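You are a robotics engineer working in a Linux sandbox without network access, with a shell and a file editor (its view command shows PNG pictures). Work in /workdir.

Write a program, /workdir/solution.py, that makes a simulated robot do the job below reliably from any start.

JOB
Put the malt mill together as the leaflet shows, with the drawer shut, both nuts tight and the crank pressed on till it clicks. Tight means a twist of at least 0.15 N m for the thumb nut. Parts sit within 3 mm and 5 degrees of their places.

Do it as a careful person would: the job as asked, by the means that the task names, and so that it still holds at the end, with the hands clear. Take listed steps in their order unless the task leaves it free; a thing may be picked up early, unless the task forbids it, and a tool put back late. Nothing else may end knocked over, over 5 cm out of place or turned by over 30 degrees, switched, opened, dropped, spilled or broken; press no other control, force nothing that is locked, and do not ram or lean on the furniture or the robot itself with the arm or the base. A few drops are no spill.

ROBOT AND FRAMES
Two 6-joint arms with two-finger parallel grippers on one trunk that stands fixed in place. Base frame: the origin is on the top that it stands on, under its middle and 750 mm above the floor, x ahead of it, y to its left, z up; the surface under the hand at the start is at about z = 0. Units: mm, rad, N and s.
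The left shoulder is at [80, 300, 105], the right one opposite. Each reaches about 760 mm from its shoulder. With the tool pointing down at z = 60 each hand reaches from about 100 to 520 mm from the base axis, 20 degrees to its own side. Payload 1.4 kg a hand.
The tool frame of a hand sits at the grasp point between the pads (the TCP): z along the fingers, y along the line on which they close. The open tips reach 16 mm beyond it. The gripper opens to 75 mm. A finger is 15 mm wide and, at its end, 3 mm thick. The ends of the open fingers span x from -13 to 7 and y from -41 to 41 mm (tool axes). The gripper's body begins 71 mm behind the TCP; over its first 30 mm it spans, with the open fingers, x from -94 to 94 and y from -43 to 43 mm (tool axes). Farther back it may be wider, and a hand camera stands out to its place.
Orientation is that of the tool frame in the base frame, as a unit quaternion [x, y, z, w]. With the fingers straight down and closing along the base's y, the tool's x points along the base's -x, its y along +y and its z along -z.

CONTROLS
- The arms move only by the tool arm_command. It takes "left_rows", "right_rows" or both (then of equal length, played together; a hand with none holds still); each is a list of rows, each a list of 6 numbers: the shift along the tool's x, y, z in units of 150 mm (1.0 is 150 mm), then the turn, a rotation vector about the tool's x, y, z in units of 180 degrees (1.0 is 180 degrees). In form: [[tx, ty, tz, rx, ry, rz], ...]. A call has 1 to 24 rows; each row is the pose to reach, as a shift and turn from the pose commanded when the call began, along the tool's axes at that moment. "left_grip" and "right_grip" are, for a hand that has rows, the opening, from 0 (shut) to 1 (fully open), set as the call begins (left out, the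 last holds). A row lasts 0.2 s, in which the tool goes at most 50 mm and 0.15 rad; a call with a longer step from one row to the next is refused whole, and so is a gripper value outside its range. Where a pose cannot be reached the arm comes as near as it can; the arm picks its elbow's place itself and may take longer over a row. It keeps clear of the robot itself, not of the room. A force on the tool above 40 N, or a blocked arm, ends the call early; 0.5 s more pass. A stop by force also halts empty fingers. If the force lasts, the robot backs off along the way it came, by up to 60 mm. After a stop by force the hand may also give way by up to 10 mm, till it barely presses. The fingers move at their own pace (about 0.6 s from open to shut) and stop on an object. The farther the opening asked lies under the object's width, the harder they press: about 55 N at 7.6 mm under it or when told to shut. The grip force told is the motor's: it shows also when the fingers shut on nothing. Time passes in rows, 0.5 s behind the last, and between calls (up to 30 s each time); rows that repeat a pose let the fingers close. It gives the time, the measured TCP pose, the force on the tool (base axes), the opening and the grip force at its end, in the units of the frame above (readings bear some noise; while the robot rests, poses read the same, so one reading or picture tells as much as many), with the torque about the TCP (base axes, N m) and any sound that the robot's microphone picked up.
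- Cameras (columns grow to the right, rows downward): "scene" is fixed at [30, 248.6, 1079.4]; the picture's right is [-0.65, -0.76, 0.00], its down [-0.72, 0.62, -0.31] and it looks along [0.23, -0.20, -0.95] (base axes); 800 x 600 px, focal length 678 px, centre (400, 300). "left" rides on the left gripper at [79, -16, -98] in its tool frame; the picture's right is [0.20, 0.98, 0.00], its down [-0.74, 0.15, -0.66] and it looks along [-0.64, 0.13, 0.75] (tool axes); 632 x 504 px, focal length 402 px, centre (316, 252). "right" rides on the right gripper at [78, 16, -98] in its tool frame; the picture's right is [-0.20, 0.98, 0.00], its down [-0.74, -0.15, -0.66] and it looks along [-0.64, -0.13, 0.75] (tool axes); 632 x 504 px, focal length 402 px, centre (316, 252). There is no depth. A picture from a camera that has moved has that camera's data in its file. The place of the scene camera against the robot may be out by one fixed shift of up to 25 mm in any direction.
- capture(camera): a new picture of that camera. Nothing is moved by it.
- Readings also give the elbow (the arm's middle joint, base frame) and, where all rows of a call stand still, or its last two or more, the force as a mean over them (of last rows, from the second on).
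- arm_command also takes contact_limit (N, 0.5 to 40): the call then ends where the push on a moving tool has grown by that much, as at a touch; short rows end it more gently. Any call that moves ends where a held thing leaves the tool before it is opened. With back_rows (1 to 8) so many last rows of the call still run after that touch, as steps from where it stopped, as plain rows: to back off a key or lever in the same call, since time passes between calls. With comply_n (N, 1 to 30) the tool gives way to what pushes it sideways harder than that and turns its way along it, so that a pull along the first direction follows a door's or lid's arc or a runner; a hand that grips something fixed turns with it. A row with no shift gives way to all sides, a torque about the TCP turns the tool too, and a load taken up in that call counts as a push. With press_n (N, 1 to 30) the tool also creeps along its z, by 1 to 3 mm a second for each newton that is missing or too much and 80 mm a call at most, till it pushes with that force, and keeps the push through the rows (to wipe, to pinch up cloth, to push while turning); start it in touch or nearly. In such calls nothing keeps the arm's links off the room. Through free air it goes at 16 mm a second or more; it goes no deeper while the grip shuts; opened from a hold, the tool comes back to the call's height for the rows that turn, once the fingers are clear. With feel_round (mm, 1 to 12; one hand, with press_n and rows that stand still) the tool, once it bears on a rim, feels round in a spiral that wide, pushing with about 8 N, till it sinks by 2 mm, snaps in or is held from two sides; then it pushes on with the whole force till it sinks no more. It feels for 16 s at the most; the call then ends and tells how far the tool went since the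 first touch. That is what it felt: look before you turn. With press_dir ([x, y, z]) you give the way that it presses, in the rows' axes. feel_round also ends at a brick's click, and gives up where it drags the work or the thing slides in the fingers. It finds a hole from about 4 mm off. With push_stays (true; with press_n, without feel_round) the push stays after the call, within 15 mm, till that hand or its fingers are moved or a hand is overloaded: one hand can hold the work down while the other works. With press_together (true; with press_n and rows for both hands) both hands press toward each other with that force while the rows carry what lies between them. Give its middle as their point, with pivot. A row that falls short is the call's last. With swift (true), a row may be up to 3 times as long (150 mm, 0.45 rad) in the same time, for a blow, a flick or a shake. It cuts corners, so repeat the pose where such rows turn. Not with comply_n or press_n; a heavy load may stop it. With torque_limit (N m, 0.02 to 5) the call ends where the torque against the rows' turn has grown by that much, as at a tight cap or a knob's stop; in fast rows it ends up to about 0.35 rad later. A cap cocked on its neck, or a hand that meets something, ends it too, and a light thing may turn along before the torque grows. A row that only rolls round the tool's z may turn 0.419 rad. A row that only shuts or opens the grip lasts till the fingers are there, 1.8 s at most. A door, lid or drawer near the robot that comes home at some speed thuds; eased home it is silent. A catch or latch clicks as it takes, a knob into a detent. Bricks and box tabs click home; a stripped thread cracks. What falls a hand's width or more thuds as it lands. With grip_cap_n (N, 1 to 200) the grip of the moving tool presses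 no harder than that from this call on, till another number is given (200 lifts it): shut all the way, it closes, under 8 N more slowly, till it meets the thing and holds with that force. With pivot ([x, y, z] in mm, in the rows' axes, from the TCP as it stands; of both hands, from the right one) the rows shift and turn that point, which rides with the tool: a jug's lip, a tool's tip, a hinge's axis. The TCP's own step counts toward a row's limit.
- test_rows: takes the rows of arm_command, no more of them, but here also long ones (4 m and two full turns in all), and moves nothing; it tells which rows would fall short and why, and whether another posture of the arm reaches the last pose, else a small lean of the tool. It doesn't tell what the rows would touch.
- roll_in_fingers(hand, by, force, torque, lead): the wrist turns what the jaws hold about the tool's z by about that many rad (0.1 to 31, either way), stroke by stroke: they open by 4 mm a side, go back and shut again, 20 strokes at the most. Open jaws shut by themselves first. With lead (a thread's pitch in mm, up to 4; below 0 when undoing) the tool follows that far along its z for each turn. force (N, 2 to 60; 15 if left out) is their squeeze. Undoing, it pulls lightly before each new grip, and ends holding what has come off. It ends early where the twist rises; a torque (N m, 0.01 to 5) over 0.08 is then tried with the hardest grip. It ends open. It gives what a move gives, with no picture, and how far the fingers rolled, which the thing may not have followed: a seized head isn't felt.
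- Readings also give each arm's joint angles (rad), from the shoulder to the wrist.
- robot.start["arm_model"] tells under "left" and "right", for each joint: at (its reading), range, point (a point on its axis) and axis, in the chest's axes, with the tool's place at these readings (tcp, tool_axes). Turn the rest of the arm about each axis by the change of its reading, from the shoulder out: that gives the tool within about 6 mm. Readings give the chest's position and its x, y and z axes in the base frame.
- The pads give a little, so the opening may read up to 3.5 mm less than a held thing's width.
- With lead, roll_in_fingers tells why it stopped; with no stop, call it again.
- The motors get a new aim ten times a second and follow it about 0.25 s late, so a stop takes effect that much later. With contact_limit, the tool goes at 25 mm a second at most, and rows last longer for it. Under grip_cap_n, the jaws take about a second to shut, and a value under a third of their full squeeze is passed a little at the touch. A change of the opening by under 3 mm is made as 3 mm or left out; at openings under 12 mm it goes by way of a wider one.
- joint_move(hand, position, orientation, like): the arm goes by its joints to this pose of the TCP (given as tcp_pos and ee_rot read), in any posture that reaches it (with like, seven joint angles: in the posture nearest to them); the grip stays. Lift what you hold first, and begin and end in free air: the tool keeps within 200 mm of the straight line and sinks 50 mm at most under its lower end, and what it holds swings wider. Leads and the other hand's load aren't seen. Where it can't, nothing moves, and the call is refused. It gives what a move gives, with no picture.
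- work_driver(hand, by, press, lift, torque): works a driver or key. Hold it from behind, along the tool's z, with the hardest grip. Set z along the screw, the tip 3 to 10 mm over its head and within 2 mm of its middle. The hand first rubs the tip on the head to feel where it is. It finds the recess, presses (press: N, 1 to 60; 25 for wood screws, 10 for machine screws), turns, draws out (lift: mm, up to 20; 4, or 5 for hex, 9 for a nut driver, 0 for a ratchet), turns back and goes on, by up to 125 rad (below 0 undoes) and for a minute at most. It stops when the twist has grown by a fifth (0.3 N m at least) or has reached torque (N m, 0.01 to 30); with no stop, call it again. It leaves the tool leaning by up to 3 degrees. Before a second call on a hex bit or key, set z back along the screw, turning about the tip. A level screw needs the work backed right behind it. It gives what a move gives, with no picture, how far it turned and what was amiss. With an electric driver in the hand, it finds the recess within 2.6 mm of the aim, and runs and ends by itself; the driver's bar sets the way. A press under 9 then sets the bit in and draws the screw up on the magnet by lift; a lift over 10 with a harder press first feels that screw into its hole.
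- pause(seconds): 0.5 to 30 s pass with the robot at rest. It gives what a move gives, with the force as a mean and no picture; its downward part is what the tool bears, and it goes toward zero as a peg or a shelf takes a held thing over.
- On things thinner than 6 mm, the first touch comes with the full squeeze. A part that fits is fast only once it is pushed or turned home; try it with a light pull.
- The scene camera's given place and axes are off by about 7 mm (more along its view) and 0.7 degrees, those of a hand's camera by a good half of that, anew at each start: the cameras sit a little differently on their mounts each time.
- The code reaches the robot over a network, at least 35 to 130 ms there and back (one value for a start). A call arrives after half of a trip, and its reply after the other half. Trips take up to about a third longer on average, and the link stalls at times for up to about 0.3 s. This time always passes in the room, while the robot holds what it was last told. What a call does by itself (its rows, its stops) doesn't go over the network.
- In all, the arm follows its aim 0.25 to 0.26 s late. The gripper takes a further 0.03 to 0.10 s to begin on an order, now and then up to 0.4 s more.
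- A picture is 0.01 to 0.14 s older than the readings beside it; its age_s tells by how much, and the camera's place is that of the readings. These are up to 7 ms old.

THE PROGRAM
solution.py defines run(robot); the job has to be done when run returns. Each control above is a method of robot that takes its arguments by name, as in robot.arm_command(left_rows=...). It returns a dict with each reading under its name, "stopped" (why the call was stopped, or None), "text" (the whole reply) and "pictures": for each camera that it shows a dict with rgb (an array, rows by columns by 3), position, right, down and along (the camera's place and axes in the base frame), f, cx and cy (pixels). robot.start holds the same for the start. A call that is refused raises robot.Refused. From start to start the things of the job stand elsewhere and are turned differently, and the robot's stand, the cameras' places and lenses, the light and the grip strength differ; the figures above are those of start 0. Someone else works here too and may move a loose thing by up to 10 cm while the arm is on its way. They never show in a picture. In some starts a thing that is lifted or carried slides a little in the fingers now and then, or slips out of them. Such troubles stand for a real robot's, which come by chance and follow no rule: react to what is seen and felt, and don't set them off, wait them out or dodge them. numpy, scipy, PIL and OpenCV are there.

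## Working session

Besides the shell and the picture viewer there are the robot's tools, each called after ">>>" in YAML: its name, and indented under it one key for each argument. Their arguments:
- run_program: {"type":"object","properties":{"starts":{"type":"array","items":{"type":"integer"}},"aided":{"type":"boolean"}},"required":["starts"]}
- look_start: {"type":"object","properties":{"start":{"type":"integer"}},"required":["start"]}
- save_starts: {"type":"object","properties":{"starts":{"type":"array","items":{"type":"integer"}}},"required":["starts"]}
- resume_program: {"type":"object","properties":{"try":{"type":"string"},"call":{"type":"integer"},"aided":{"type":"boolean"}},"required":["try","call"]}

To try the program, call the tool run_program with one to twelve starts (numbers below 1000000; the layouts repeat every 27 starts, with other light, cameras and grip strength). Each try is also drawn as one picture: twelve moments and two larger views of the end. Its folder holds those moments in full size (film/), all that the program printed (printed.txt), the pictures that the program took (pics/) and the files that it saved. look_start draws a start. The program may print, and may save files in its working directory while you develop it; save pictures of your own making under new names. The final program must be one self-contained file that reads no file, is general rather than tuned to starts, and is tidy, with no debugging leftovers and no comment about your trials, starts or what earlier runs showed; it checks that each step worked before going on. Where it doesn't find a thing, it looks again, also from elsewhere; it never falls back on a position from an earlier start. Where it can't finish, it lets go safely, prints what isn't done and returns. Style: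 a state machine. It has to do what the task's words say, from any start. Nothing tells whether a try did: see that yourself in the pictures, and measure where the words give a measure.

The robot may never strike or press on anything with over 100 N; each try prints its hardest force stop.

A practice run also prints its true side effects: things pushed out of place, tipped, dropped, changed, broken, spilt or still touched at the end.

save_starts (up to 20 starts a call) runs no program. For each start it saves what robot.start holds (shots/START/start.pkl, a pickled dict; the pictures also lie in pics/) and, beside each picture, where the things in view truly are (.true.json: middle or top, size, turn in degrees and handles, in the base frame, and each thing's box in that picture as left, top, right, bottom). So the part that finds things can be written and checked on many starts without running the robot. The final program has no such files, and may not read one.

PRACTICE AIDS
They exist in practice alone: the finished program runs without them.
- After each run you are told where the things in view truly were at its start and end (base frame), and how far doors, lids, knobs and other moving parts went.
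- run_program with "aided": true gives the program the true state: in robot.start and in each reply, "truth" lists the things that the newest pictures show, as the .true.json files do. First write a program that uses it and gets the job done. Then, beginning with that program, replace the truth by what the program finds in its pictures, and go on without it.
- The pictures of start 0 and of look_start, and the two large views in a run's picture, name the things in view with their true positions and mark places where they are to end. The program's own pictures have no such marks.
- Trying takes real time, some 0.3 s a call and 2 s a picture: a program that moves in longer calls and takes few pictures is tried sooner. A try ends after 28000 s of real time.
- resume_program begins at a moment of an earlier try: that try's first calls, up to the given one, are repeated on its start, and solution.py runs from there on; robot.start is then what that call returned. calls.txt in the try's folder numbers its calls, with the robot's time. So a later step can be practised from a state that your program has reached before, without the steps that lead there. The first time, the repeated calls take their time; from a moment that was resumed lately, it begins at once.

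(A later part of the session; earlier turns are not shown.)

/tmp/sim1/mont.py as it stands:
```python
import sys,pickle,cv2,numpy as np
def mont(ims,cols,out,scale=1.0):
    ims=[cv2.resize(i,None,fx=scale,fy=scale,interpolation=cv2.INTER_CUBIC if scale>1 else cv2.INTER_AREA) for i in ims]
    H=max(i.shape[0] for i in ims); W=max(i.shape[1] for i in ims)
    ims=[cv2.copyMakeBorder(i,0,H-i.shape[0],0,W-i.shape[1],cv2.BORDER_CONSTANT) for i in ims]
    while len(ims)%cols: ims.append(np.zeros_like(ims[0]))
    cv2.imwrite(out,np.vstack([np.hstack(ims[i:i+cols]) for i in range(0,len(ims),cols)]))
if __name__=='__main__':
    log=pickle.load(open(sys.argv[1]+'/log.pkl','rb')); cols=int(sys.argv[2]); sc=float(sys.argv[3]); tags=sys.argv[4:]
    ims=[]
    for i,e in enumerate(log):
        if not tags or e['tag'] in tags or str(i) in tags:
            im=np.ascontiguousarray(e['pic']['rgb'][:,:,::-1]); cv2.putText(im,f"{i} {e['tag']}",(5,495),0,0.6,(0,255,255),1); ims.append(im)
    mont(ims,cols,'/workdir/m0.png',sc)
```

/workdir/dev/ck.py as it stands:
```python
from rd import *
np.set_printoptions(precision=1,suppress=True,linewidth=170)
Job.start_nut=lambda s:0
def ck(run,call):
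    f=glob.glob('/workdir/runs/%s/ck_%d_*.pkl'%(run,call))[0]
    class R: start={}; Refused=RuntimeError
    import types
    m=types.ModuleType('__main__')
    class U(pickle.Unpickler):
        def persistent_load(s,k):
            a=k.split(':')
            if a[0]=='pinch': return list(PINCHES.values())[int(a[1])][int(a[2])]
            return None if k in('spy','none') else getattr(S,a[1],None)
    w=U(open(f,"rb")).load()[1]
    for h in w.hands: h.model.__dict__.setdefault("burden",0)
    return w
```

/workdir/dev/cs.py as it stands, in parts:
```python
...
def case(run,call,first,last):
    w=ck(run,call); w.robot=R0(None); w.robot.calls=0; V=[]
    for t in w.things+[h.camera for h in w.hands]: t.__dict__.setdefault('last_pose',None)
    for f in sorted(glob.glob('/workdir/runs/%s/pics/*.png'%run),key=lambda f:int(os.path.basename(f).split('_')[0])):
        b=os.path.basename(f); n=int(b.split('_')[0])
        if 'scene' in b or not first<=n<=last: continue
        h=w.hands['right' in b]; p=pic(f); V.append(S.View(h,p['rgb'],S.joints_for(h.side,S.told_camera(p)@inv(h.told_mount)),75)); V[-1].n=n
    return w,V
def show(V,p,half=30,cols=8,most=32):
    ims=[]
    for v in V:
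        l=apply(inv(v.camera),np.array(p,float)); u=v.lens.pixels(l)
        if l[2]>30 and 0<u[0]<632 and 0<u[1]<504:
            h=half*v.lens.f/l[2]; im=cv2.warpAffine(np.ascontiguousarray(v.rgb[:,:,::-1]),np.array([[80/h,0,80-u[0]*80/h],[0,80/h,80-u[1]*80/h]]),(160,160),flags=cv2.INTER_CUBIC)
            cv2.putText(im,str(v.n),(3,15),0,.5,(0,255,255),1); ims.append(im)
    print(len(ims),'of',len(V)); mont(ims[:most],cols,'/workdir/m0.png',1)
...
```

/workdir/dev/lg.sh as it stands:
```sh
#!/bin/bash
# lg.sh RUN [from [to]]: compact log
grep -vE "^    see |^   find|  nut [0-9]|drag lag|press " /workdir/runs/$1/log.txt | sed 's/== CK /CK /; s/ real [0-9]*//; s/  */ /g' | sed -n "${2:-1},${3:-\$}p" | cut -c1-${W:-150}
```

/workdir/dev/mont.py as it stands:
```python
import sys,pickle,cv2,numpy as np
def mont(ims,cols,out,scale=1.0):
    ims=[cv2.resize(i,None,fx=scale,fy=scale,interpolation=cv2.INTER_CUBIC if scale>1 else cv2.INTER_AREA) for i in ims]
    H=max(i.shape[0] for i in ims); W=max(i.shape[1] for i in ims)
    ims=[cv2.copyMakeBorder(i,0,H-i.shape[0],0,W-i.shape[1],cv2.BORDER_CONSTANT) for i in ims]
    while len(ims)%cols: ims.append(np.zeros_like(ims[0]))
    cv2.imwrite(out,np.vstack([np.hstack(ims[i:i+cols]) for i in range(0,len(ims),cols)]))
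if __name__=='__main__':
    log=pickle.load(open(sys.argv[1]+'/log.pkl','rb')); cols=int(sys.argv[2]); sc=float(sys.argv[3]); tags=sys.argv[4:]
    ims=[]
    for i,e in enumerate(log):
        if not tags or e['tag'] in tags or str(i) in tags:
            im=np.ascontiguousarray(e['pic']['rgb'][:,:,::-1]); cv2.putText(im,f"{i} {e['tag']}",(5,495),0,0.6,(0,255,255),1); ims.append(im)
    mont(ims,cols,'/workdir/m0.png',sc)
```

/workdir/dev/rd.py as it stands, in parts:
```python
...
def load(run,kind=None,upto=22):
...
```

View /workdir/m1.png

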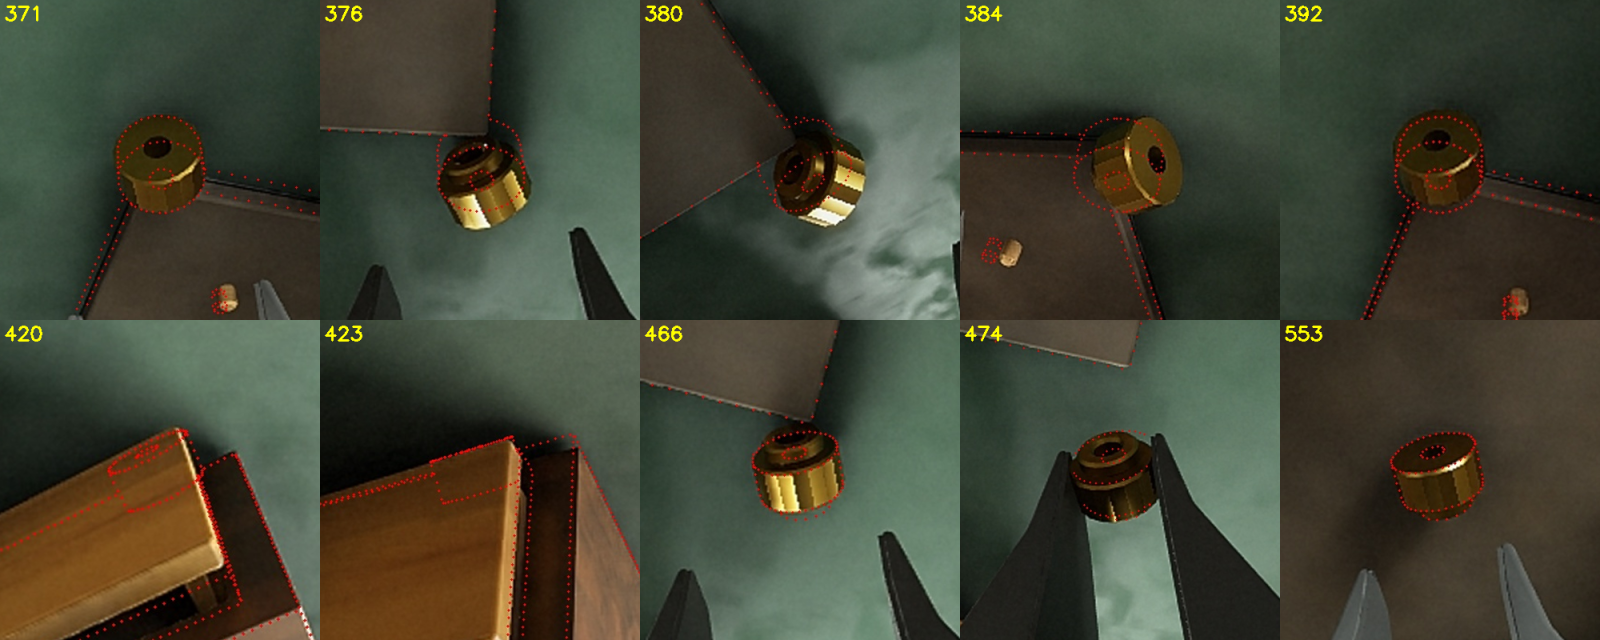

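View /workdir/m0.png

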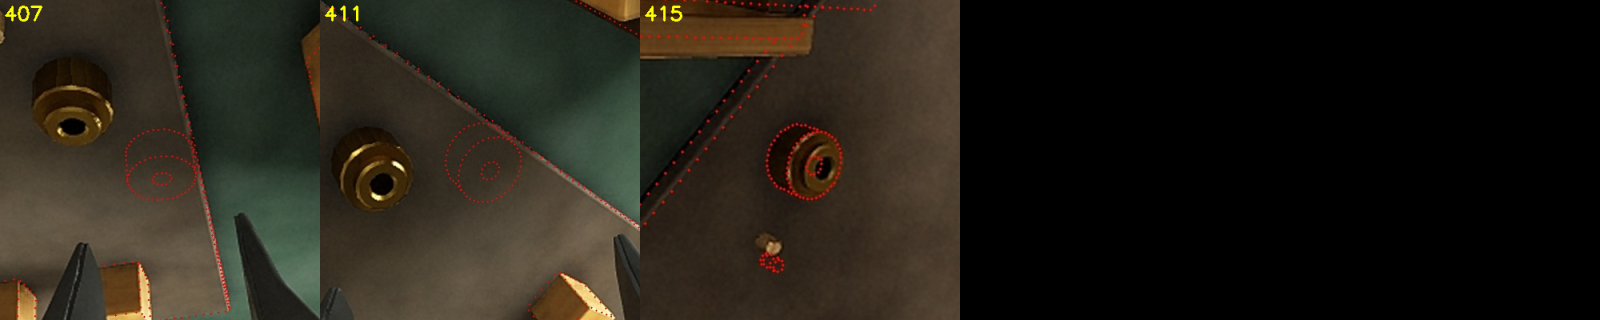

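```bash
cd /workdir/dev; python3 - <<'EOF'
import json,glob
for s in range(27):
    f=sorted(glob.glob('/workdir/shots/%d/**/*scene*.true.json'%s,recursive=True))[0]
    d=json.load(open(f)); d=d if isinstance(d,list) else d.get('things',d)
    print(s,[( [round(x) for x in t['centre']],t.get('tilt'), {k:v for k,v in t.items() if k not in('name','centre','size','yaw','tilt','box','handles','kind')}) for t in d if 'nut' in t['name']])
print([t for t in d if 'nut' in t['name']][0])
EOF
cat cs.py | head -40; cat det2.py | head -30
```

```text
0 [([395, -145, 9], 14, {'foot_top_z': [-1.0, 19.0]}), ([333, -191, 16], 0, {'foot_top_z': [8.0, 23.0]})]
1 [([225, -391, 16], 0, {'foot_top_z': [8.0, 23.0]}), ([267, -172, 16], 0, {'foot_top_z': [8.0, 23.0]})]
2 [([223, -213, 16], 0, {'foot_top_z': [8.0, 23.0]}), ([329, -192, 16], 0, {'foot_top_z': [8.0, 23.0]})]
3 [([466, -100, 16], 0, {'foot_top_z': [8.0, 23.0]}), ([337, -105, 16], 0, {'foot_top_z': [8.0, 23.0]})]
4 [([454, -214, 16], 0, {'foot_top_z': [8.0, 23.0]}), ([332, -180, 16], 0, {'foot_top_z': [8.0, 23.0]})]
5 [([252, -308, 8], 0, {'foot_top_z': [0.0, 15.0]}), ([282, -83, 16], 0, {'foot_top_z': [8.0, 23.0]})]
6 [([310, -381, 16], 0, {'foot_top_z': [8.0, 23.0]}), ([238, -264, 16], 0, {'foot_top_z': [8.0, 23.0]})]
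7 [([266, -275, 16], 0, {'foot_top_z': [8.0, 23.0]})]
8 [([209, -256, 16], 0, {'foot_top_z': [8.0, 23.0]}), ([354, -266, 16], 0, {'foot_top_z': [8.0, 23.0]})]
9 [([239, -214, 16], 0, {'foot_top_z': [8.0, 23.0]}), ([274, -162, 16], 0, {'foot_top_z': [8.0, 23.0]})]
10 [([155, -221, 16], 0, {'foot_top_z': [8.0, 23.0]}), ([272, -271, 16], 0, {'foot_top_z': [8.0, 23.0]})]
11 [([242, -82, 16], 0, {'foot_top_z': [8.0, 23.0]})]
12 [([142, -230, 9], 14, {'foot_top_z': [-1.0, 19.0]}), ([288, -219, 16], 0, {'foot_top_z': [8.0, 23.0]})]
13 [([438, -90, 10], 90, {'foot_top_z': [-4.0, 25.0]}), ([339, -150, 16], 0, {'foot_top_z': [8.0, 23.0]})]
14 [([216, -220, 16], 0, {'foot_top_z': [8.0, 23.0]}), ([253, -190, 16], 0, {'foot_top_z': [8.0, 23.0]})]
15 [([234, -46, 9], 15, {'foot_top_z': [-1.0, 19.0]}), ([277, -69, 16], 0, {'foot_top_z': [8.0, 23.0]})]
16 [([288, -180, 16], 0, {'foot_top_z': [8.0, 23.0]})]
17 [([160, -493, 16], 0, {'foot_top_z': [8.0, 23.0]}), ([303, -355, 16], 0, {'foot_top_z': [8.0, 23.0]})]
18 [([233, -145, 9], 14, {'foot_top_z': [-2.0, 20.0]}), ([287, -210, 16], 0, {'foot_top_z': [8.0, 23.0]})]
19 [([231, -139, 10], 90, {'foot_top_z': [-3.0, 24.0]}), ([308, -220, 16], 0, {'foot_top_z': [8.0, 23.0]})]
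20 [([176, -141, 10], 90, {'foot_top_z': [0.0, 21.0]}), ([304, -179, 16], 0, {'foot_top_z': [8.0, 23.0]})]
21 [([241, -144, 8], 0, {'foot_top_z': [0.0, 15.0]}), ([280, -211, 16], 0, {'foot_top_z': [8.0, 23.0]})]
22 [([238, -43, 10], 90, {'foot_top_z': [-4.0, 25.0]}), ([339, -111, 16], 0, {'foot_top_z': [8.0, 23.0]})]
23 [([315, -172, 16], 0, {'foot_top_z': [8.0, 23.0]}), ([269, -105, 16], 0, {'foot_top_z': [8.0, 23.0]})]
24 [([344, -491, 16], 0, {'foot_top_z': [8.0, 23.0]}), ([297, -298, 16], 0, {'foot_top_z': [8.0, 23.0]})]
25 [([206, -74, 16], 0, {'foot_top_z': [8.0, 23.0]}), ([300, -95, 16], 0, {'foot_top_z': [8.0, 23.0]})]
26 [([189, -154, 8], 0, {'foot_top_z': [0.0, 15.0]}), ([268, -199, 16], 0, {'foot_top_z': [8.0, 23.0]})]
{'name': 'thumb nut', 'centre': [189.0, -154.0, 8.0], 'size': [22.0, 21.0, 15.0], 'yaw': -166.0, 'tilt': 0, 'foot_top_z': [0.0, 15.0], 'box': [512, 289, 525, 302]}
# cases for the search benchmark: a calibrated world from a checkpoint plus pictures of the run
from ck import *
from mont import mont
def case(run,call,first,last):
    w=ck(run,call); w.robot=R0(None); w.robot.calls=0; V=[]
    for t in w.things+[h.camera for h in w.hands]: t.__dict__.setdefault('last_pose',None)
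    for f in sorted(glob.glob('/workdir/runs/%s/pics/*.png'%run),key=lambda f:int(os.path.basename(f).split('_')[0])):
        b=os.path.basename(f); n=int(b.split('_')[0])
        if 'scene' in b or not first<=n<=last: continue
        h=w.hands['right' in b]; p=pic(f); V.append(S.View(h,p['rgb'],S.joints_for(h.side,S.told_camera(p)@inv(h.told_mount)),75)); V[-1].n=n
    return w,V
def show(V,p,half=30,cols=8,most=32):
    ims=[]
    for v in V:
        l=apply(inv(v.camera),np.array(p,float)); u=v.lens.pixels(l)
        if l[2]>30 and 0<u[0]<632 and 0<u[1]<504:
            h=half*v.lens.f/l[2]; im=cv2.warpAffine(np.ascontiguousarray(v.rgb[:,:,::-1]),np.array([[80/h,0,80-u[0]*80/h],[0,80/h,80-u[1]*80/h]]),(160,160),flags=cv2.INTER_CUBIC)
            cv2.putText(im,str(v.n),(3,15),0,.5,(0,255,255),1); ims.append(im)
    print(len(ims),'of',len(V)); mont(ims[:most],cols,'/workdir/m0.png',1)
if __name__=='__main__':
    w,V=case('049_start12',595,1,54); print(w.nuts[0].pose[:3,3]); show(V,(146,-230,9))
    cv2.imwrite('/workdir/m1.png',cv2.imread('/workdir/m0.png'))
    w,V=case('049_start12',595,425,594); show(V,(146,-230,9),most=16); cv2.imwrite('/workdir/m0.png',np.vstack([cv2.imread('/workdir/m1.png'),cv2.imread('/workdir/m0.png')]))
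from rd import *
np.set_printoptions(precision=1,suppress=True,linewidth=170)
SH={'malt mill frame':FRAME,'short roller':SHORT_ROLLER,'drive roller':DRIVE_ROLLER,'bearing cap':CAP,'thumb nut':NUT,'mill crank':CRANK,'grist drawer':DRAWER,'mill hopper':HOPPER,'hopper lid':LID,'roller board':ROLLER_BOARD,'hopper board':HOPPER_BOARD,'malt mill leaflet':LEAFLET}
def truth(run):
    n=int(run.split('start')[1])%27; out=[]
    for f in glob.glob('/workdir/shots/%d/pics/*.true.json'%n)+glob.glob('/workdir/shots/%d/pics/*.true.json'%(n+27)):
        t=json.load(open(f)); t=t if isinstance(t,list) else t['things']
        for u in t:
            if u['name'] in SH and not any(o['name']==u['name'] and norm(np.subtract(o['centre'],u['centre']))<15 for o in out): out.append(u)
    return out
S.DEEP=None; S.TRACE=lambda *a:0
def survey(run):
    w,V=load(run)
    for h in w.hands: w.learn_mount([v for v in V if v.hand is h][::2])
    w.relocate=lambda t:0; w.make_out(V)
    return w,V
if __name__=='__main__':
  for run in sys.argv[1:]:
    t0=time.time(); w,V=survey(run); TR=truth(run)
    off=[u['centre'] for u in TR if 'frame' in u['name']][0]-w.frame.middle
    print(run,'%.0fs'%(time.time()-t0),off,'yaw%+.1f'%((np.degrees(log(w.frame.pose)[5])-[u['yaw'] for u in TR if 'frame' in u['name']][0]+180)%360-180),end=' ')
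    for t in w.things[1:]:
        U=[u for u in TR if SH[u['name']] is t.shape]
        if not t.known: print(t.name,'NONE',getattr(t,'merits',0),[u['centre'] for u in U],end='; '); continue
        d=min([norm(t.middle+off-u['centre']) for u in U] or [-1])
        print(t.name[:1]+t.name[-2:],'%.0f'%d,t.merits[:2] if t is w.drawer else t.merits[0],'yaw%+.0f'%((np.degrees(log(t.pose)[5])-U[0]['yaw']+180)%360-180) if t is w.drawer else '',t.middle.round() if d>20 else '',end='; ')
    print()
```

```bash
cd /workdir/dev; export OMP_NUM_THREADS=1 OPENBLAS_NUM_THREADS=1; python3 - <<'EOF'
from cs import *
w,V=case('053_start8',367,1,60); show(V,(361,-267,14),half=40,most=16); a=cv2.imread('/workdir/m0.png')
show(V,(215,-257,13),half=40,most=8); b=cv2.imread('/workdir/m0.png')
w,V=case('053_start8',367,150,372); show(V,(361,-267,14),half=60,most=16); c=cv2.imread('/workdir/m0.png')
W=max(x.shape[1] for x in (a,b,c)); cv2.imwrite('/workdir/m0.png',np.vstack([np.pad(x,((0,6),(0,W-x.shape[1]),(0,0))) for x in (a,b,c)]))
EOF
```

```text
8 of 20
5 of 20
31 of 43
```

View /workdir/m0.png

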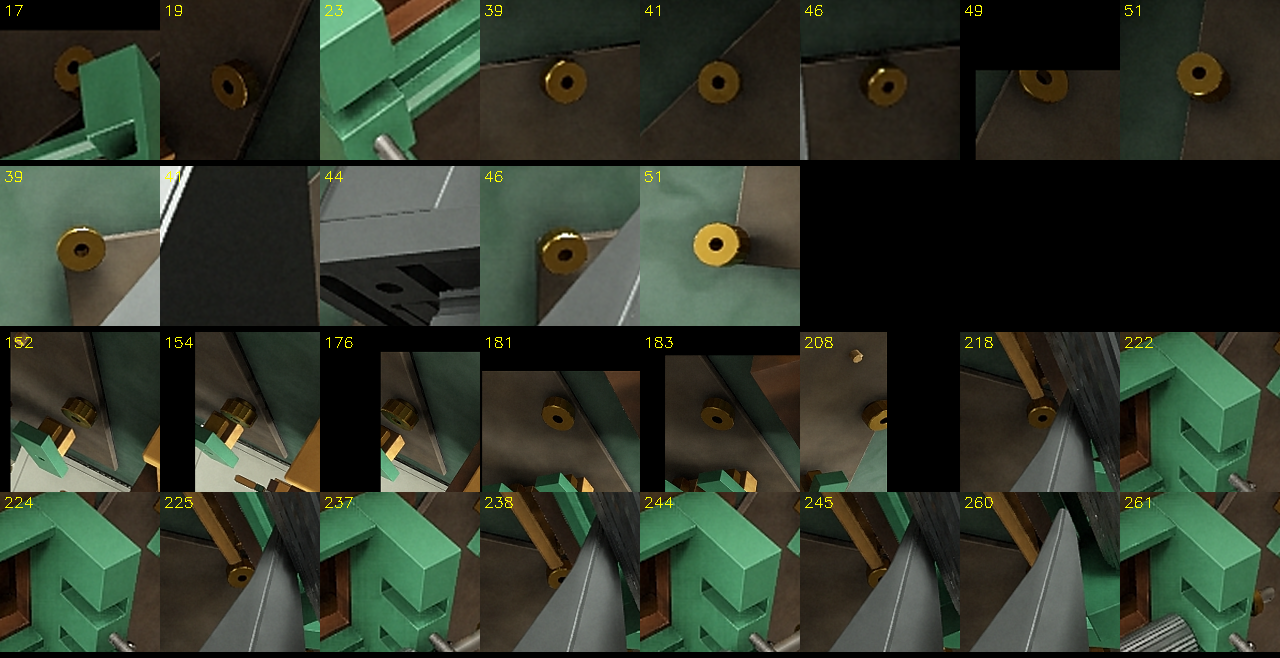

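```bash
cd /workdir/dev; export OMP_NUM_THREADS=1 OPENBLAS_NUM_THREADS=1; python3 - <<'EOF'
from cs import *
w,V=case('053_start8',367,262,410); show(V,(350,-272,14),half=70,most=24); a=cv2.imread('/workdir/m0.png')
w,V=case('053_start8',367,60,372); show(V,(215,-257,13),half=50,most=24); c=cv2.imread('/workdir/m0.png')
W=max(x.shape[1] for x in (a,c)); cv2.imwrite('/workdir/m0.png',np.vstack([np.pad(x,((0,6),(0,W-x.shape[1]),(0,0))) for x in (a,c)]))
EOF
./lg.sh 053_start8 | sed -n '1,/CK fetch a thumb/p' | grep -vE "^ (left|caught)" | cut -c1-120
```

```text
17 of 32
24 of 55
 travel off 44 right 11 mm 0.8 [-1.2 0.7 -0.3 0.5 0.4 -2.1] [-42.3 31.1 64.3 78.8 43.1 46. ]
CK stand_frame the drawer call 55 t 140
 stand [ 351.8 -115.4] -86.49549870493283 from [ 391.8 -145.4] 163.50449504829123
 haul right 1.0 [ 2.7 45.5 74.5] 22 42 42
CK stand_frame the drawer call 87 t 181
CK fetch the drawer call 88 t 183
 fetch drawer 1.5 left [-15.8 -54.2 46.9] lean 15 55.0
CK feed the drawer call 111 t 217
CK fasten the drawer call 123 t 236
 check 1 1 [0.1 0.3 0.9 0. 0.1 0.1]
CK stand_frame the drive roller call 151 t 270
 stand [ 323.2 -123.7] -46.52114995351249 from [ 353.2 -113.7] -86.52114927311355
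 haul right 0.5 [53.2 8.9 97.4] 22 17 17
CK stand_frame the drive roller call 175 t 300
CK fetch the drive roller call 176 t 302
 fetch drive roller 1.0 right [-1.4 0. 10.9] lean 7 0.0
CK feed the drive roller call 198 t 335
 check 1 2 [-0.6 0.1 1. -0. 0.5 -0. ]
CK fetch the short roller call 230 t 361
 fetch short roller 3.1 right [-0. 0. 11.] lean 1 21.0
 travel off 245 right 10 mm 2.4 [-0.1 -0.3 0.2 2. 1.6 -0.4] [24.6 5.4 88.8 73.2 84. 70.8]
CK feed the short roller call 257 t 405
 check 4 5 [ 1.1 -0.4 1.6 -0. -1.6 0.4]
CK fetch a bearing cap call 285 t 462
 fetch cap 1 2.1 right [ 0. 15.4 18.6] lean 15 3.0
CK feed a bearing cap call 310 t 496
 check 1 2 [-0.8 -0.2 -0.3 -0.2 -0.6 -0. ]
CK fetch a bearing cap call 332 t 514
 fetch cap 2 2.1 right [ 0. 15.4 18.6] lean 16 0.0
CK feed a bearing cap call 354 t 544
 check 1 2 [-0.7 -0.4 -0.1 0. -1.1 -0.2]
CK fetch a thumb nut call 367 t 556
```

View /workdir/m0.png

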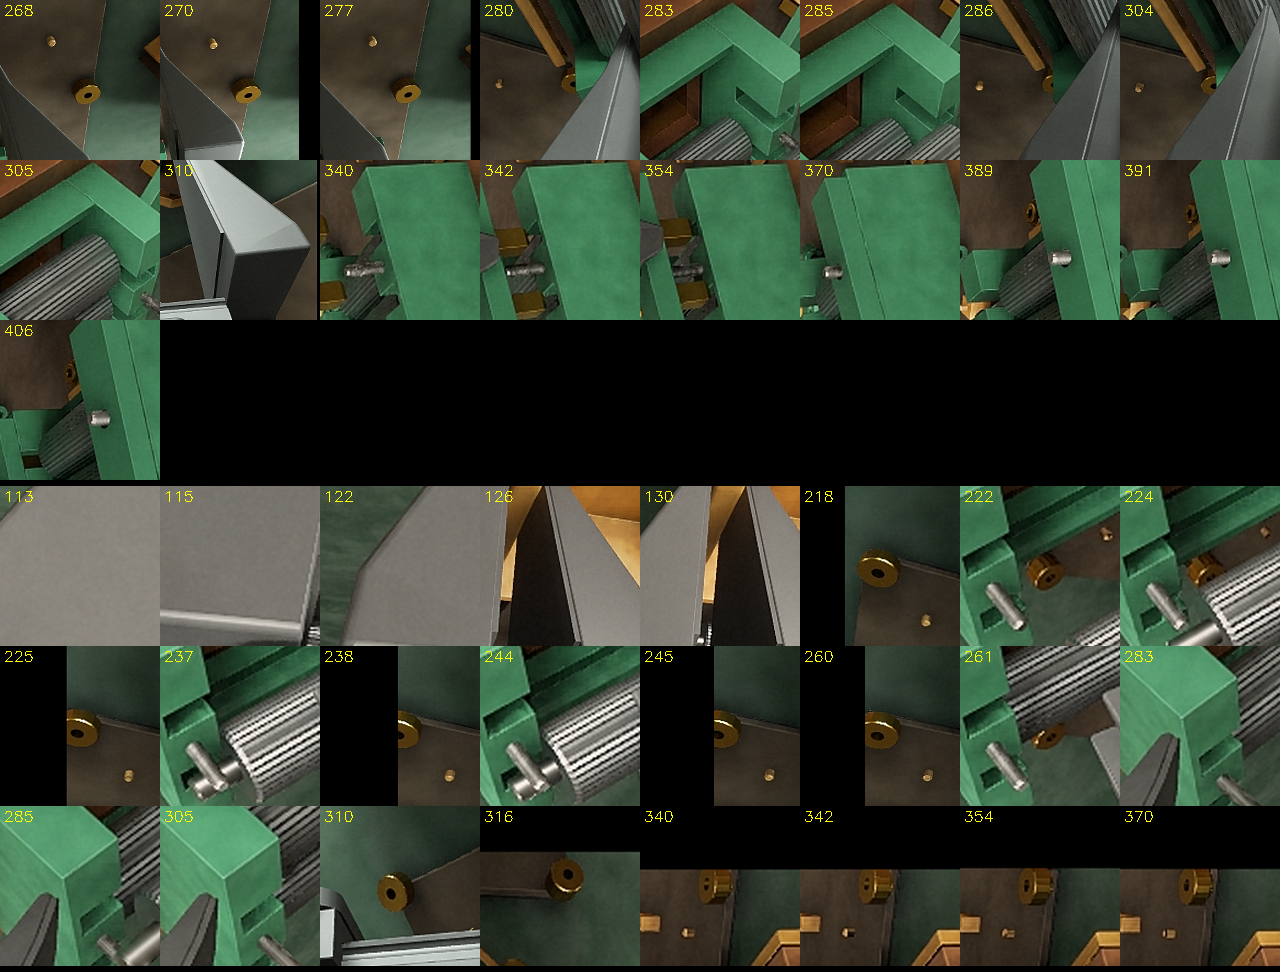

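```bash
cd /workdir/dev; sed -n '/CK fetch a thumb nut/,$p' ../runs/053_start14/log.txt | grep -vE "^      nut [0-9]|see .*(board|frame)" | sed 's/  */ /g; s/ real [0-9]*//' | cut -c1-110 | head -150
```

```text
== CK fetch a thumb nut call 358 t 567
 fetch nut 2 1.3 right [-2.1 -3.6 12.6] lean 17 4.5
 see 362 r nut 1 q 0.62 a 43 slack 3.7 [-0.3 1.5 0.9 0.7 3. -0. ] 
 see 362 r nut 2 q 0.70 a 69 slack 3.6 [-0.4 0.2 -0.6 7.2 -1.3 0.1] 
 see 364 r nut 2 q 0.70 a 76 slack 2.3 [ 0.1 -0.1 0.5 -1.5 -1. 0. ] 
 see 375 l nut 2 q 0.34 a 31 slack 1.8 [ 0. 0.3 -0.4 0.2 -0. -0. ] 
 see 377 l nut 2 q 0.26 a 31 slack 1.6 [ 0.1 0.2 -0.4 0.1 -0. 0. ] BAD
== CK feed a thumb nut call 381 t 602
 left 1.5 off [-0.5 -0.1 -0. ] 0.5 lag [ 0.3 0.3 -3.6] F [1. 0. 7.]
 pull [-0.2 -0.5 1.2] [-1. -0. -2.]
 see 388 l nut 2 q 0.32 a 30 slack 1.6 [ 0.1 0.3 -0.6 0.1 -0. 0. ] 
 caught [-0.1 0.5 4.3 0.8 -0.4 -0.1]
 left 2.9 off [-0.1 1.6 0. ] 1.0 lag [ 0.3 -2.4 -4.6] F [ 0. -2. 12.]
 pull [ 0.3 -0.5 0.5] [-1. -1. -2.]
 see 397 l nut 2 q 0.27 a 31 slack 1.5 [ 0.3 0.1 -0.2 0.1 -0. 0. ] BAD
 caught [-0.3 2. 5.6 0.9 -0.5 0.2]
 left 1.3 off [ 0.1 -0.9 -0. ] 0.2 lag [-0.2 2.9 -3.1] F [ 0. 1. 10.]
 pull [-0. -1.1 -0.2] [-1. -2. -1.]
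 see 406 l nut 2 q 0.33 a 31 slack 1.5 [ 0.2 0.1 -0.3 0.1 -0. 0. ] 
 caught [-0.3 -0.1 5.9 0.1 -0.1 0.2]
 left 0.8 off [-0.2 -0.2 -0. ] 0.2 lag [ 0.8 0.9 -3.6] F [ 0. -1. 12.]
 pull [0.1 0.1 0.7] [ 1. -0. -2.]
 see 415 l nut 2 q 0.26 a 32 slack 1.4 [ 0.2 0.3 -0.5 0. -0. 0. ] BAD
 caught [-0.9 -1.1 4.8 -0.2 -0. -0.1]
 left 1.1 off [-1. -0.1 -0. ] 0.3 lag [ 0.5 1.3 -3.8] F [-0. -1. 11.]
 pull [1.2 0.6 1.5] [ 0. -0. -2.]
 see 426 l nut 2 q 0.26 a 32 slack 1.5 [ 0.4 0.1 -0.4 0. -0. 0. ] BAD
 caught [-2.3 -1. 4.4 0.1 -0.1 0.2]
 left 2.7 off [-0.1 -1.4 -0. ] 1.0 lag [ 0. 2.4 -4. ] F [-1. -2. 14.]
 pull [-0.1 0.3 1.7] [-1. -2. -3.]
 see 435 l nut 2 q 0.28 a 31 slack 1.5 [-0.3 0.2 -0.3 0.1 -0. -0. ] BAD
 caught [ 0.1 -3.3 4.8 1. -0.2 0.5]
 left 1.4 off [ 0.2 -0.6 -0. ] 0.3 lag [-0.2 1.7 -4.2] F [0. 0. 8.]
 pull [ 0.4 -0.3 -1.6] [-0. -2. -1.]
 see 447 l nut 2 q 0.30 a 31 slack 1.5 [ 0.2 0.1 -0.4 0. -0. 0. ] 
 caught [-0.5 -0.4 7.4 0.4 -0.3 -0. ]
 left 1.0 off [-1.2 -1.3 -0. ] 0.3 lag [ 1.4 4.1 -3.2] F [-1. -2. 13.]
 pull [0.6 0.2 2.1] [ 1. 0. -2.]
 see 458 l nut 2 q 0.32 a 32 slack 1.4 [ 0.3 0.2 -0.5 0. -0. 0. ] 
 caught [-0.5 -0.3 3.6 0.1 0. 0.4]
 left 2.5 off [-0.9 -1.6 -0. ] 0.4 lag [ 0.5 3.3 -4.6] F [-1. -3. 16.]
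 pull [-0.2 0.5 1.4] [-0. -1. -2.]
 see 467 l nut 2 q 0.24 a 30 slack 1.4 [-0.1 -0.1 0.1 0.1 -0. 0. ] BAD
 caught [ 0.4 -2.8 5.5 0.4 -0.1 -0.4]
 left 1.1 off [ 0.6 -1.4 -0. ] 0.3 lag [-0.5 4.4 -3.1] F [ 1. -1. 9.]
 pull [1.1 0.6 0.6] [-0. 0. -2.]
 see 477 l nut 2 q 0.34 a 32 slack 1.5 [ 0.1 0.1 -0.4 0. -0. 0. ] 
 caught [-1.2 -1.2 5.2 0.4 -0.4 0.1]
 left 2.9 off [ 0.8 -1.1 -0. ] 0.3 lag [-1.6 1.8 -5.1] F [-1. -3. 8.]
 pull [-0.8 1. -1.5] [-1. -3. -3.]
 see 484 l nut 2 q 0.39 a 32 slack 6.5 [ 0.1 -0.7 -1.2 -3.4 1.9 0. ] 
 see 485 r nut 2 q 0.72 a 55 slack 3.0 [ 0.5 1. 0.9 -3.6 2.3 -0. ] 
 caught [-0.3 -1.7 8. -6.7 3.9 -0.1]
 left 3.0 off [0.8 0.2 0. ] 0.8 lag [-0.7 -1.4 -5. ] F [-2. -3. 10.]
 pull [ 0.5 -2.8 0.5] [ 0. -2. -2.]
 see 493 l nut 2 q 0.30 a 32 slack 2.0 [ 0.7 -0.1 -0.1 0.2 -0.1 0. ] BAD
 caught [ 1.4 4.9 5.7 1.2 -1.4 -0.7]
a thumb nut: the nut 2 does not go in
 see 505 l nut 2 q 0.33 a 38 slack 1.5 [-0.1 0.1 -0.1 0.1 -0. -0. ] 
 see 507 l nut 2 q 0.35 a 37 slack 1.5 [ 0.2 0.2 -0.2 0.1 0. 0. ] 
== CK feed a thumb nut call 513 t 716
 left 1.6 off [-0.5 -0.4 -0. ] 0.3 lag [ 1.5 0.2 -4.4] F [-1. -2. 10.]
 pull [ 1. -0.4 1.6] [ 0. -2. -2.]
 see 520 l nut 2 q 0.35 a 35 slack 1.5 [ 0.8 0.1 -0. 0.1 -0. 0. ] 
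 caught [-0.9 -0.4 4.2 0.5 -0.1 -0.4]
 left 2.1 off [-0.8 0.7 0. ] 0.6 lag [ 0.6 -2.1 -4. ] F [ 2. -2. 9.]
 pull [ 1.7 -2.6 0.4] [ 0. -1. -1.]
 see 531 l nut 2 q 0.36 a 38 slack 1.5 [ 0.2 0.2 -0.2 0.1 0. 0. ] 
 caught [-1.1 3.3 5.3 0.8 -0.9 0.3]
 left 1.3 off [0.7 0.3 0. ] 0.6 lag [-1.2 -0.7 -3.5] F [-2. -4. 9.]
 pull [0.1 0.1 0.2] [-1. -2. -2.]
 see 542 l nut 2 q 0.39 a 37 slack 1.5 [-0.5 0.1 -0.2 0.1 0. -0. ] 
 caught [ 0.1 -0.1 5.6 0.8 -0.5 0.2]
 left 1.9 off [0.5 1.9 0. ] 1.2 lag [-0.5 -2.3 -3.1] F [-0. -1. 10.]
 pull [ 1. -0.4 1.1] [ 0. 1. -1.]
 see 552 l nut 2 q 0.30 a 38 slack 1.5 [-0.7 0.1 -0.2 0.1 0. -0. ] BAD
 caught [ 0.1 0.7 5.1 0.8 -0.8 -0.5]
 left 4.7 off [-0.1 1.4 0. ] 0.7 lag [ 0.3 -0.9 -3.4] F [-1. 0. 8.]
 pull [ 0.1 -0.7 -0.3] [-1. -0. -1.]
 see 560 l nut 2 q 0.43 a 36 slack 6.6 [-1.5 0.1 -2.6 1.8 -0.9 -0. ] 
 see 561 r nut 2 q 0.71 a 54 slack 2.7 [-0.5 -0.9 -1.1 -1.6 0.4 0. ] 
 caught [-0.2 -0.1 2.9 0.7 -0.6 0.2]
 left 0.6 off [-1.1 -0.4 -0. ] 0.4 lag [ 2.5 1.7 -3.2] F [-2. -8. 13.]
 pull [ 0.4 -1.1 2.2] [ 0. 0. -2.]
 see 571 l nut 2 q 0.38 a 34 slack 1.8 [ 0.4 0. 0.2 0.2 -0.1 0. ] 
 caught [-0. 0.8 3.8 0.4 -0.2 -0.2]
 left 2.6 off [0.2 0.3 0. ] 0.7 lag [-1.2 -0.2 -4.3] F [ 0. -2. 10.]
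 pull [-0.9 -1.4 0.8] [ 0. 0. -1.]
 see 580 l nut 2 q 0.36 a 36 slack 1.6 [-0. 0.5 -0.8 0.2 0. -0. ] 
 caught [ 0.4 1.1 3.9 0.3 -0.5 -0.6]
 left 2.2 off [-0.2 -1.3 -0. ] 0.5 lag [ 0.2 3.4 -4.2] F [-1. -6. 16.]
 pull [-1.6 0.9 1.6] [-0. -2. -2.]
 caught [ 0.6 -5.2 4.5 0.7 -0. 0.1]
 left 1.3 off [ 0.3 -0.7 -0. ] 0.4 lag [ 0.1 1.7 -4.2] F [-1. -4. 14.]
 pull [-0.1 -0.3 0.1] [-0. 0. -2.]
 see 600 l nut 2 q 0.39 a 35 slack 1.5 [ 0.1 0.3 -0.4 0.1 0. 0. ] 
 caught [ 0.1 0.4 5. 0.3 -0.4 -0.4]
 left 3.0 off [-1. -0.8 -0. ] 0.5 lag [ 2.7 2.1 -4.7] F [-1. -3. 13.]
 pull [ 1.5 -0.7 1.6] [ 0. -0. -2.]
 see 609 l nut 2 q 0.36 a 38 slack 1.4 [ 0.3 0.6 -1.1 0.1 -0. 0. ] 
 caught [-0.4 0.4 1.6 0.4 -0.5 0.3]
 left 2.8 off [-0.5 -1.2 -0. ] 0.3 lag [ 0.9 3.8 -4.2] F [-0. -2. 12.]
 pull [0.1 0.6 0.4] [-0. -2. -1.]
 caught [-1.6 -4.3 6.3 0.5 -0.2 0.2]
 left 2.1 off [-0.3 0.3 0. ] 0.7 lag [ 0.3 -1.3 -3.1] F [1. 1. 7.]
 pull [-0.7 -1.8 -0.4] [-1. -2. -2.]
 caught [ 1.4 0.7 6.8 0.9 -0.7 -0.3]
a thumb nut: the nut 2 does not go in
 regrasp inf stopover 4.9 passing inf [ 370. -460. 7.5] [0. 0. 1.]
 left 4.7 off [0.5 0.3 0. ] 0.2 lag [-0.9 0.9 -5.6] F [-2. 1. 12.]
 see 650 r nut 2 q 0.63 a 69 slack 2.5 [-0.3 0.4 -0.7 1.7 0.7 -0. ] 
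== CK fetch a thumb nut call 651 t 842
 fetch nut 2 1.2 right [-4.1 1.1 12.6] lean 21 4.5
 see 667 l nut 2 q 0.24 a 21 slack 1.8 [-0. 0.2 -0.1 -0. -0.1 0. ] BAD
 see 669 l nut 2 q 0.20 a 21 slack 1.9 [ 0.4 0.3 -0.5 0. -0. 0. ] BAD
== CK feed a thumb nut call 675 t 876
 left 3.4 off [0.3 0.7 0. ] 0.9 lag [-0. -0.9 -6.1] F [-1. -2. 15.]
 pull [0.7 0.7 1.4] [-1. -1. -1.]
 see 681 l nut 2 q 0.17 a 21 slack 1.8 [ 0.1 0.4 -0.2 0. -0.1 0. ] BAD
 caught [-0.5 0.6 4.3 -0.2 -1. -0.2]
 left 2.0 off [ 0.1 -0.7 -0. ] 0.3 lag [ 0.6 1.5 -3. ] F [-2. 0. 9.]
 pull [ 0.6 -1. -0.9] [-0. -2. -3.]
 see 689 l nut 2 q 0.23 a 20 slack 1.8 [ 0.2 -0.4 0. -0. -0. 0. ] BAD
 caught [-0.6 0.6 7. -0.3 -0.3 -0.2]
 left 1.7 off [-0. -0.7 -0. ] 0.5 lag [-0.1 1.1 -3. ] F [-1. -0. 10.]
 pull [-0. -0.8 -1. ] [-1. -2. -2.]
 see 698 l nut 2 q 0.19 a 22 slack 1.7 [ 0.1 0.1 -0.2 0. -0. 0. ] BAD
 caught [-0.4 0.5 6.9 -0.3 -0.4 0. ]
 left 2.7 off [-0.3 -0.6 -0. ] 0.5 lag [ 1.5 1.3 -4.8] F [ 0. -1. 12.]
 pull [ 0.7 1. -0.1] [-1. -1. -1.]
 see 707 l nut 2 q 0.23 a 23 slack 1.7 [ 1.3 -0.6 -1.2 -0. 0. -0. ] BAD
 see 708 r nut 2 q 0.77 a 56 slack 4.6 [ 0.8 -0.2 -0.1 1.2 5.7 0. ] 
 caught [-1.8 0.9 6.1 1.3 4.9 0.3]
 left 2.3 off [-0.5 -0.3 -0. ] 0.4 lag [ 0.5 0.1 -3.5] F [ 0. -2. 10.]
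 pull [-0.5 -1.8 -0.4] [ 1. -2. -1.]
 see 715 l nut 2 q 0.17 a 25 slack 4.1 [ 0.5 -0.1 -0.5 0. -0.2 0. ] BAD
 caught [ 1. 0.2 6.3 -0.5 -0.8 0. ]
 left 2.1 off [-1.1 -0.8 -0. ] 0.1 lag [ 0.8 2.3 -3.4] F [-2. -5. 4.]
 pull [-0.7 -0.6 0.4] [ 0. -2. -2.]
 see 725 l nut 2 q 0.12 a 25 slack 2.3 [-0. -0.4 0.1 0.1 -0.1 0. ] BAD
 caught [ 0.3 0.6 5.8 -0.4 -0.5 -0.1]
 left 2.1 off [-0.7 -1.1 -0. ] 0.5 lag [ 0.2 1.7 -4.3] F [ 1. -2. 9.]
 pull [-0.7 -2.2 -0.5] [-0. -1. -2.]
 see 736 l nut 2 q 0.15 a 25 slack 2.1 [ 0.3 -0.3 -0.1 0. -0.1 0. ] BAD
 caught [ 1.5 0.4 6.2 -0.6 -0.9 -0.1]
 left 3.4 off [ 0.8 -0.1 0. ] 0.7 lag [-1.1 0.2 -5.4] F [ 0. -1. 12.]
 pull [-0.6 -1.7 -1.2] [-1. -2. -3.]
 see 747 l nut 2 q 0.24 a 25 slack 1.9 [-0.2 -0.1 0.2 0. -0. 0. ] BAD
 caught [-0.5 -2.5 7.4 -0.5 -0.8 -0.2]
 left 1.4 off [ 0.7 -0.8 -0. ] 0.6 lag [-1.2 1.5 -4.2] F [ 0. -2. 12.]
```

```bash
cd /workdir; cat src/dev_a.py; sed 's/  */ /g' runs/051_start28/printed.txt | cut -c1-130 | grep -v "^ see" | head -50; grep -n "def start_nut" -A28 dev/sol_c9a.py
```

```text
def run(robot):
    w = Job(robot); out = []
    for k in range(700):
        h = w.hands[k % 2]; T0 = h.told_pose
        while True:
            a, r = RANDOM.uniform(-100, 100) * DEG, RANDOM.uniform(70, 230) if k % 8 < 6 else RANDOM.uniform(230, 420)
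            p = np.r_[60 + r * np.cos(a), 300 * h.side + r * np.sin(a), RANDOM.uniform(10, 220 if k % 4 < 2 else 60)]
            T = pose(p) @ about(Z, RANDOM.uniform(0, 6.3)) @ about(Y, RANDOM.uniform(0, 50) * DEG) @ about(Z, RANDOM.uniform(0, 6.3)) @ about(Y, PI)
            q = np.linspace(h.q, joints_for(h.side, T), 25)[1:]
            if np.isfinite(q).all() and joint_room(q).min() > .03 and (h.clearance(q[-1:], 40, [h.other])[0] < 20): break
        rows = log(inv(T0) @ links(h.side, q)[-1]) / np.repeat([150, PI], 3)
        try: r = robot.test_rows(**{h.name + '_rows': rows.tolist()})
        except robot.Refused as e: print('refused', e); continue
        out.append((h.side, q, r['text']))
        if k < 4: print(r['text'][:500])
    pickle.dump(out, open('rows.pkl', 'wb'))
resumed /workdir/runs/049_start28/ck_359_561.00.pkl 0.7
(0, 0, 0)
 left 1.6 off [-0.9 -0.4 -0. ] 0.5 lag [ 0.9 0.8 -3.7] F [ 2. 0. 10.]
 down [-0.7 -0.6 5.7] [([180.0, 20.0, 159.0], 0)] F [ 2. 0. 10.] lag [ 0.9 0.8 -3.7]
 relaxed [-0.8 -0.6 6.4] [([180.0, 20.0, 159.0], 0)] F [2. 2. 4.] lag [ 0.1 0.1 -0.8]
 wiggled [ 0.7 0.3 -7. -1.6 -0.2 5. 0. 0.2 -4. ] [-0.9 -0.5 6.6] [([180.0, 20.0, 159.0], 0)] F [3. 2. 2.] lag [ 0.1 -0.1 -0.2]
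(0, 0, 0)
 left 2.8 off [-2.5 -2.3 -0. ] 0.6 lag [ 4. 2.6 -3.6] F [ 2. 2. -13.]
 down [-1.5 -3.2 6.8] [([178.0, 17.0, 160.0], 0)] F [ 2. 2. -13.] lag [ 4. 2.6 -3.6]
 relaxed [-2.2 -3.1 7.2] [([178.0, 17.0, 160.0], 0)] F [ 2. 3. -22.] lag [ 0.6 -0.2 -0.5]
 wiggled [ 3.7 0.6 -8. -0.3 1.6 3. 1.1 0.9 -5. ] [-2.5 -4.3 8.2] [([177.0, 17.0, 160.0], 0)] F [ 2. 5. -19.] lag [ 0.7 0.9 -0.8]
(1, 0, 0)
 left 3.8 off [-3.2 1.3 -0. ] 1.6 lag [ 3.7 -1.4 -3.5] F [ 1. 5. -17.]
 down [-2.8 0.3 8. ] [([178.0, 16.0, 161.0], 1)] F [ 1. 5. -17.] lag [ 3.7 -1.4 -3.5]
 relaxed [-3.1 0.8 8.3] [([178.0, 16.0, 161.0], 1)] F [ 2. 2. -25.] lag [ 0.1 -0.5 -0.3]
 wiggled [ 2.3 0.3 -5. -0.8 1.8 6. 1. 1.2 -6. ] [-3.7 -0.1 9.6] [([178.0, 16.0, 162.0], 1)] F [ 3. 5. -20.] lag [ 0.7 0.8 -1.1]
(0, 1, 0)
 left 0.0 off [-3.7 0.2 -0. ] 1.0 lag [ 6. -0.3 -1. ] F [ -4. -0. -17.]
 down [-3.8 -0.1 4.1] [([175.0, 17.0, 160.0], 0)] F [ -4. -0. -17.] lag [ 6. -0.3 -1. ]
 relaxed [-5.1 0.4 4.6] [([175.0, 17.0, 160.0], 0)] F [ -2. -4. -25.] lag [ 1.1 -0.9 -0.5]
 wiggled [ 1.3 0.3 -5. -3.5 0.5 7. -2. 0.7 -4. ] [-7.1 3.9 5.3] [([175.0, 21.0, 160.0], 0)] F [ 2. 3. -15.] lag [ 0.8 -3.9 -0.8]
(-1, 0, 0)
 ! 450 stopped in row 2 (right hand): the held thing left the tool; the commanded pose is now the measured one {}
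Traceback (most recent call last):
 File "solution.py", line 2684, in run
 print(off); hand.settle(tool(12, off), 0.9)
 ~~~~~~~~~~~^^^^^^^^^^^^^^^^^^^^
 File "solution.py", line 1104, in settle
 if far + 40 * turn < within or not self.line(target):
 ~~~~~~~~~^^^^^^^^
 File "solution.py", line 1092, in line
 return self.follow(postures, speed / 35, **options)
 ~~~~~~~~~~~^^^^^^^^^^^^^^^^^^^^^^^^^^^^^^^^^
 File "solution.py", line 1050, in follow
 return self.play(np.stack([np.interp(marks, gone, column) for column in dense.T], -1), **options)
 ~~~~~~~~~^^^^^^^^^^^^^^^^^^^^^^^^^^^^^^^^^^^^^^^^^^^^^^^^^^^^^^^^^^^^^^^^^^^^^^^^^^^^^^^^^
 File "solution.py", line 1036, in play
 self.world.hear(reply)
 ~~~~~~~~~~~~~~~^^^^^^^
 File "solution.py", line 1210, in hear
 raise Setback(f"the {thing.name} slipped out of the fingers")
<run_path>.Setback: the nut 2 slipped out of the fingers
2560:    def start_nut(self, move, seat):
2561-        self.insert(move, seat, 3)
2562-        self.twist(move.hand, self.frame.pose @ move.home, SWEEP, 0.8)
2563-
2564-
2565-def run(robot):
2566-    Job(robot).run()
2567-
2568-
2569-# ======================================================================= development only
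2570-import os, pickle, sys, time, glob
2571-np.set_printoptions(precision=1, suppress=True, linewidth=190)
2572-class Spy:
2573-    """Counts calls, keeps truth and a light log."""
2574-    def __init__(s, robot):
2575-        s.robot, s.start, s.Refused, s.calls, s.log, s.last, s.now = robot, robot.start, robot.Refused, 0, [], robot.start, []
2576-        s.note(robot.start)
2577-    def note(s, r):
2578-        if r.get('truth'): s.now = r['truth']
2579-    def __getattr__(s, name):
2580-        if name.startswith('__') or name in ('robot', 'now'): raise AttributeError(name)
2581-        def call(**kw):
2582-            r = getattr(s.robot, name)(**kw); s.calls += 1; s.note(r)
2583-            if name not in ('test_rows', 'capture'):
2584-                s.last = r
2585-                extra = {a: b for a, b in r.items() if a not in s.start and not any(w in a for w in ('joints allow', 'mean force', 'stops so far', 'stopped in', 'truth'))}
2586-                if r['stopped'] or extra: print('  !', s.calls, str(r['stopped'])[:150], str(extra)[:260])
2587-            return r
2588-        return call
```

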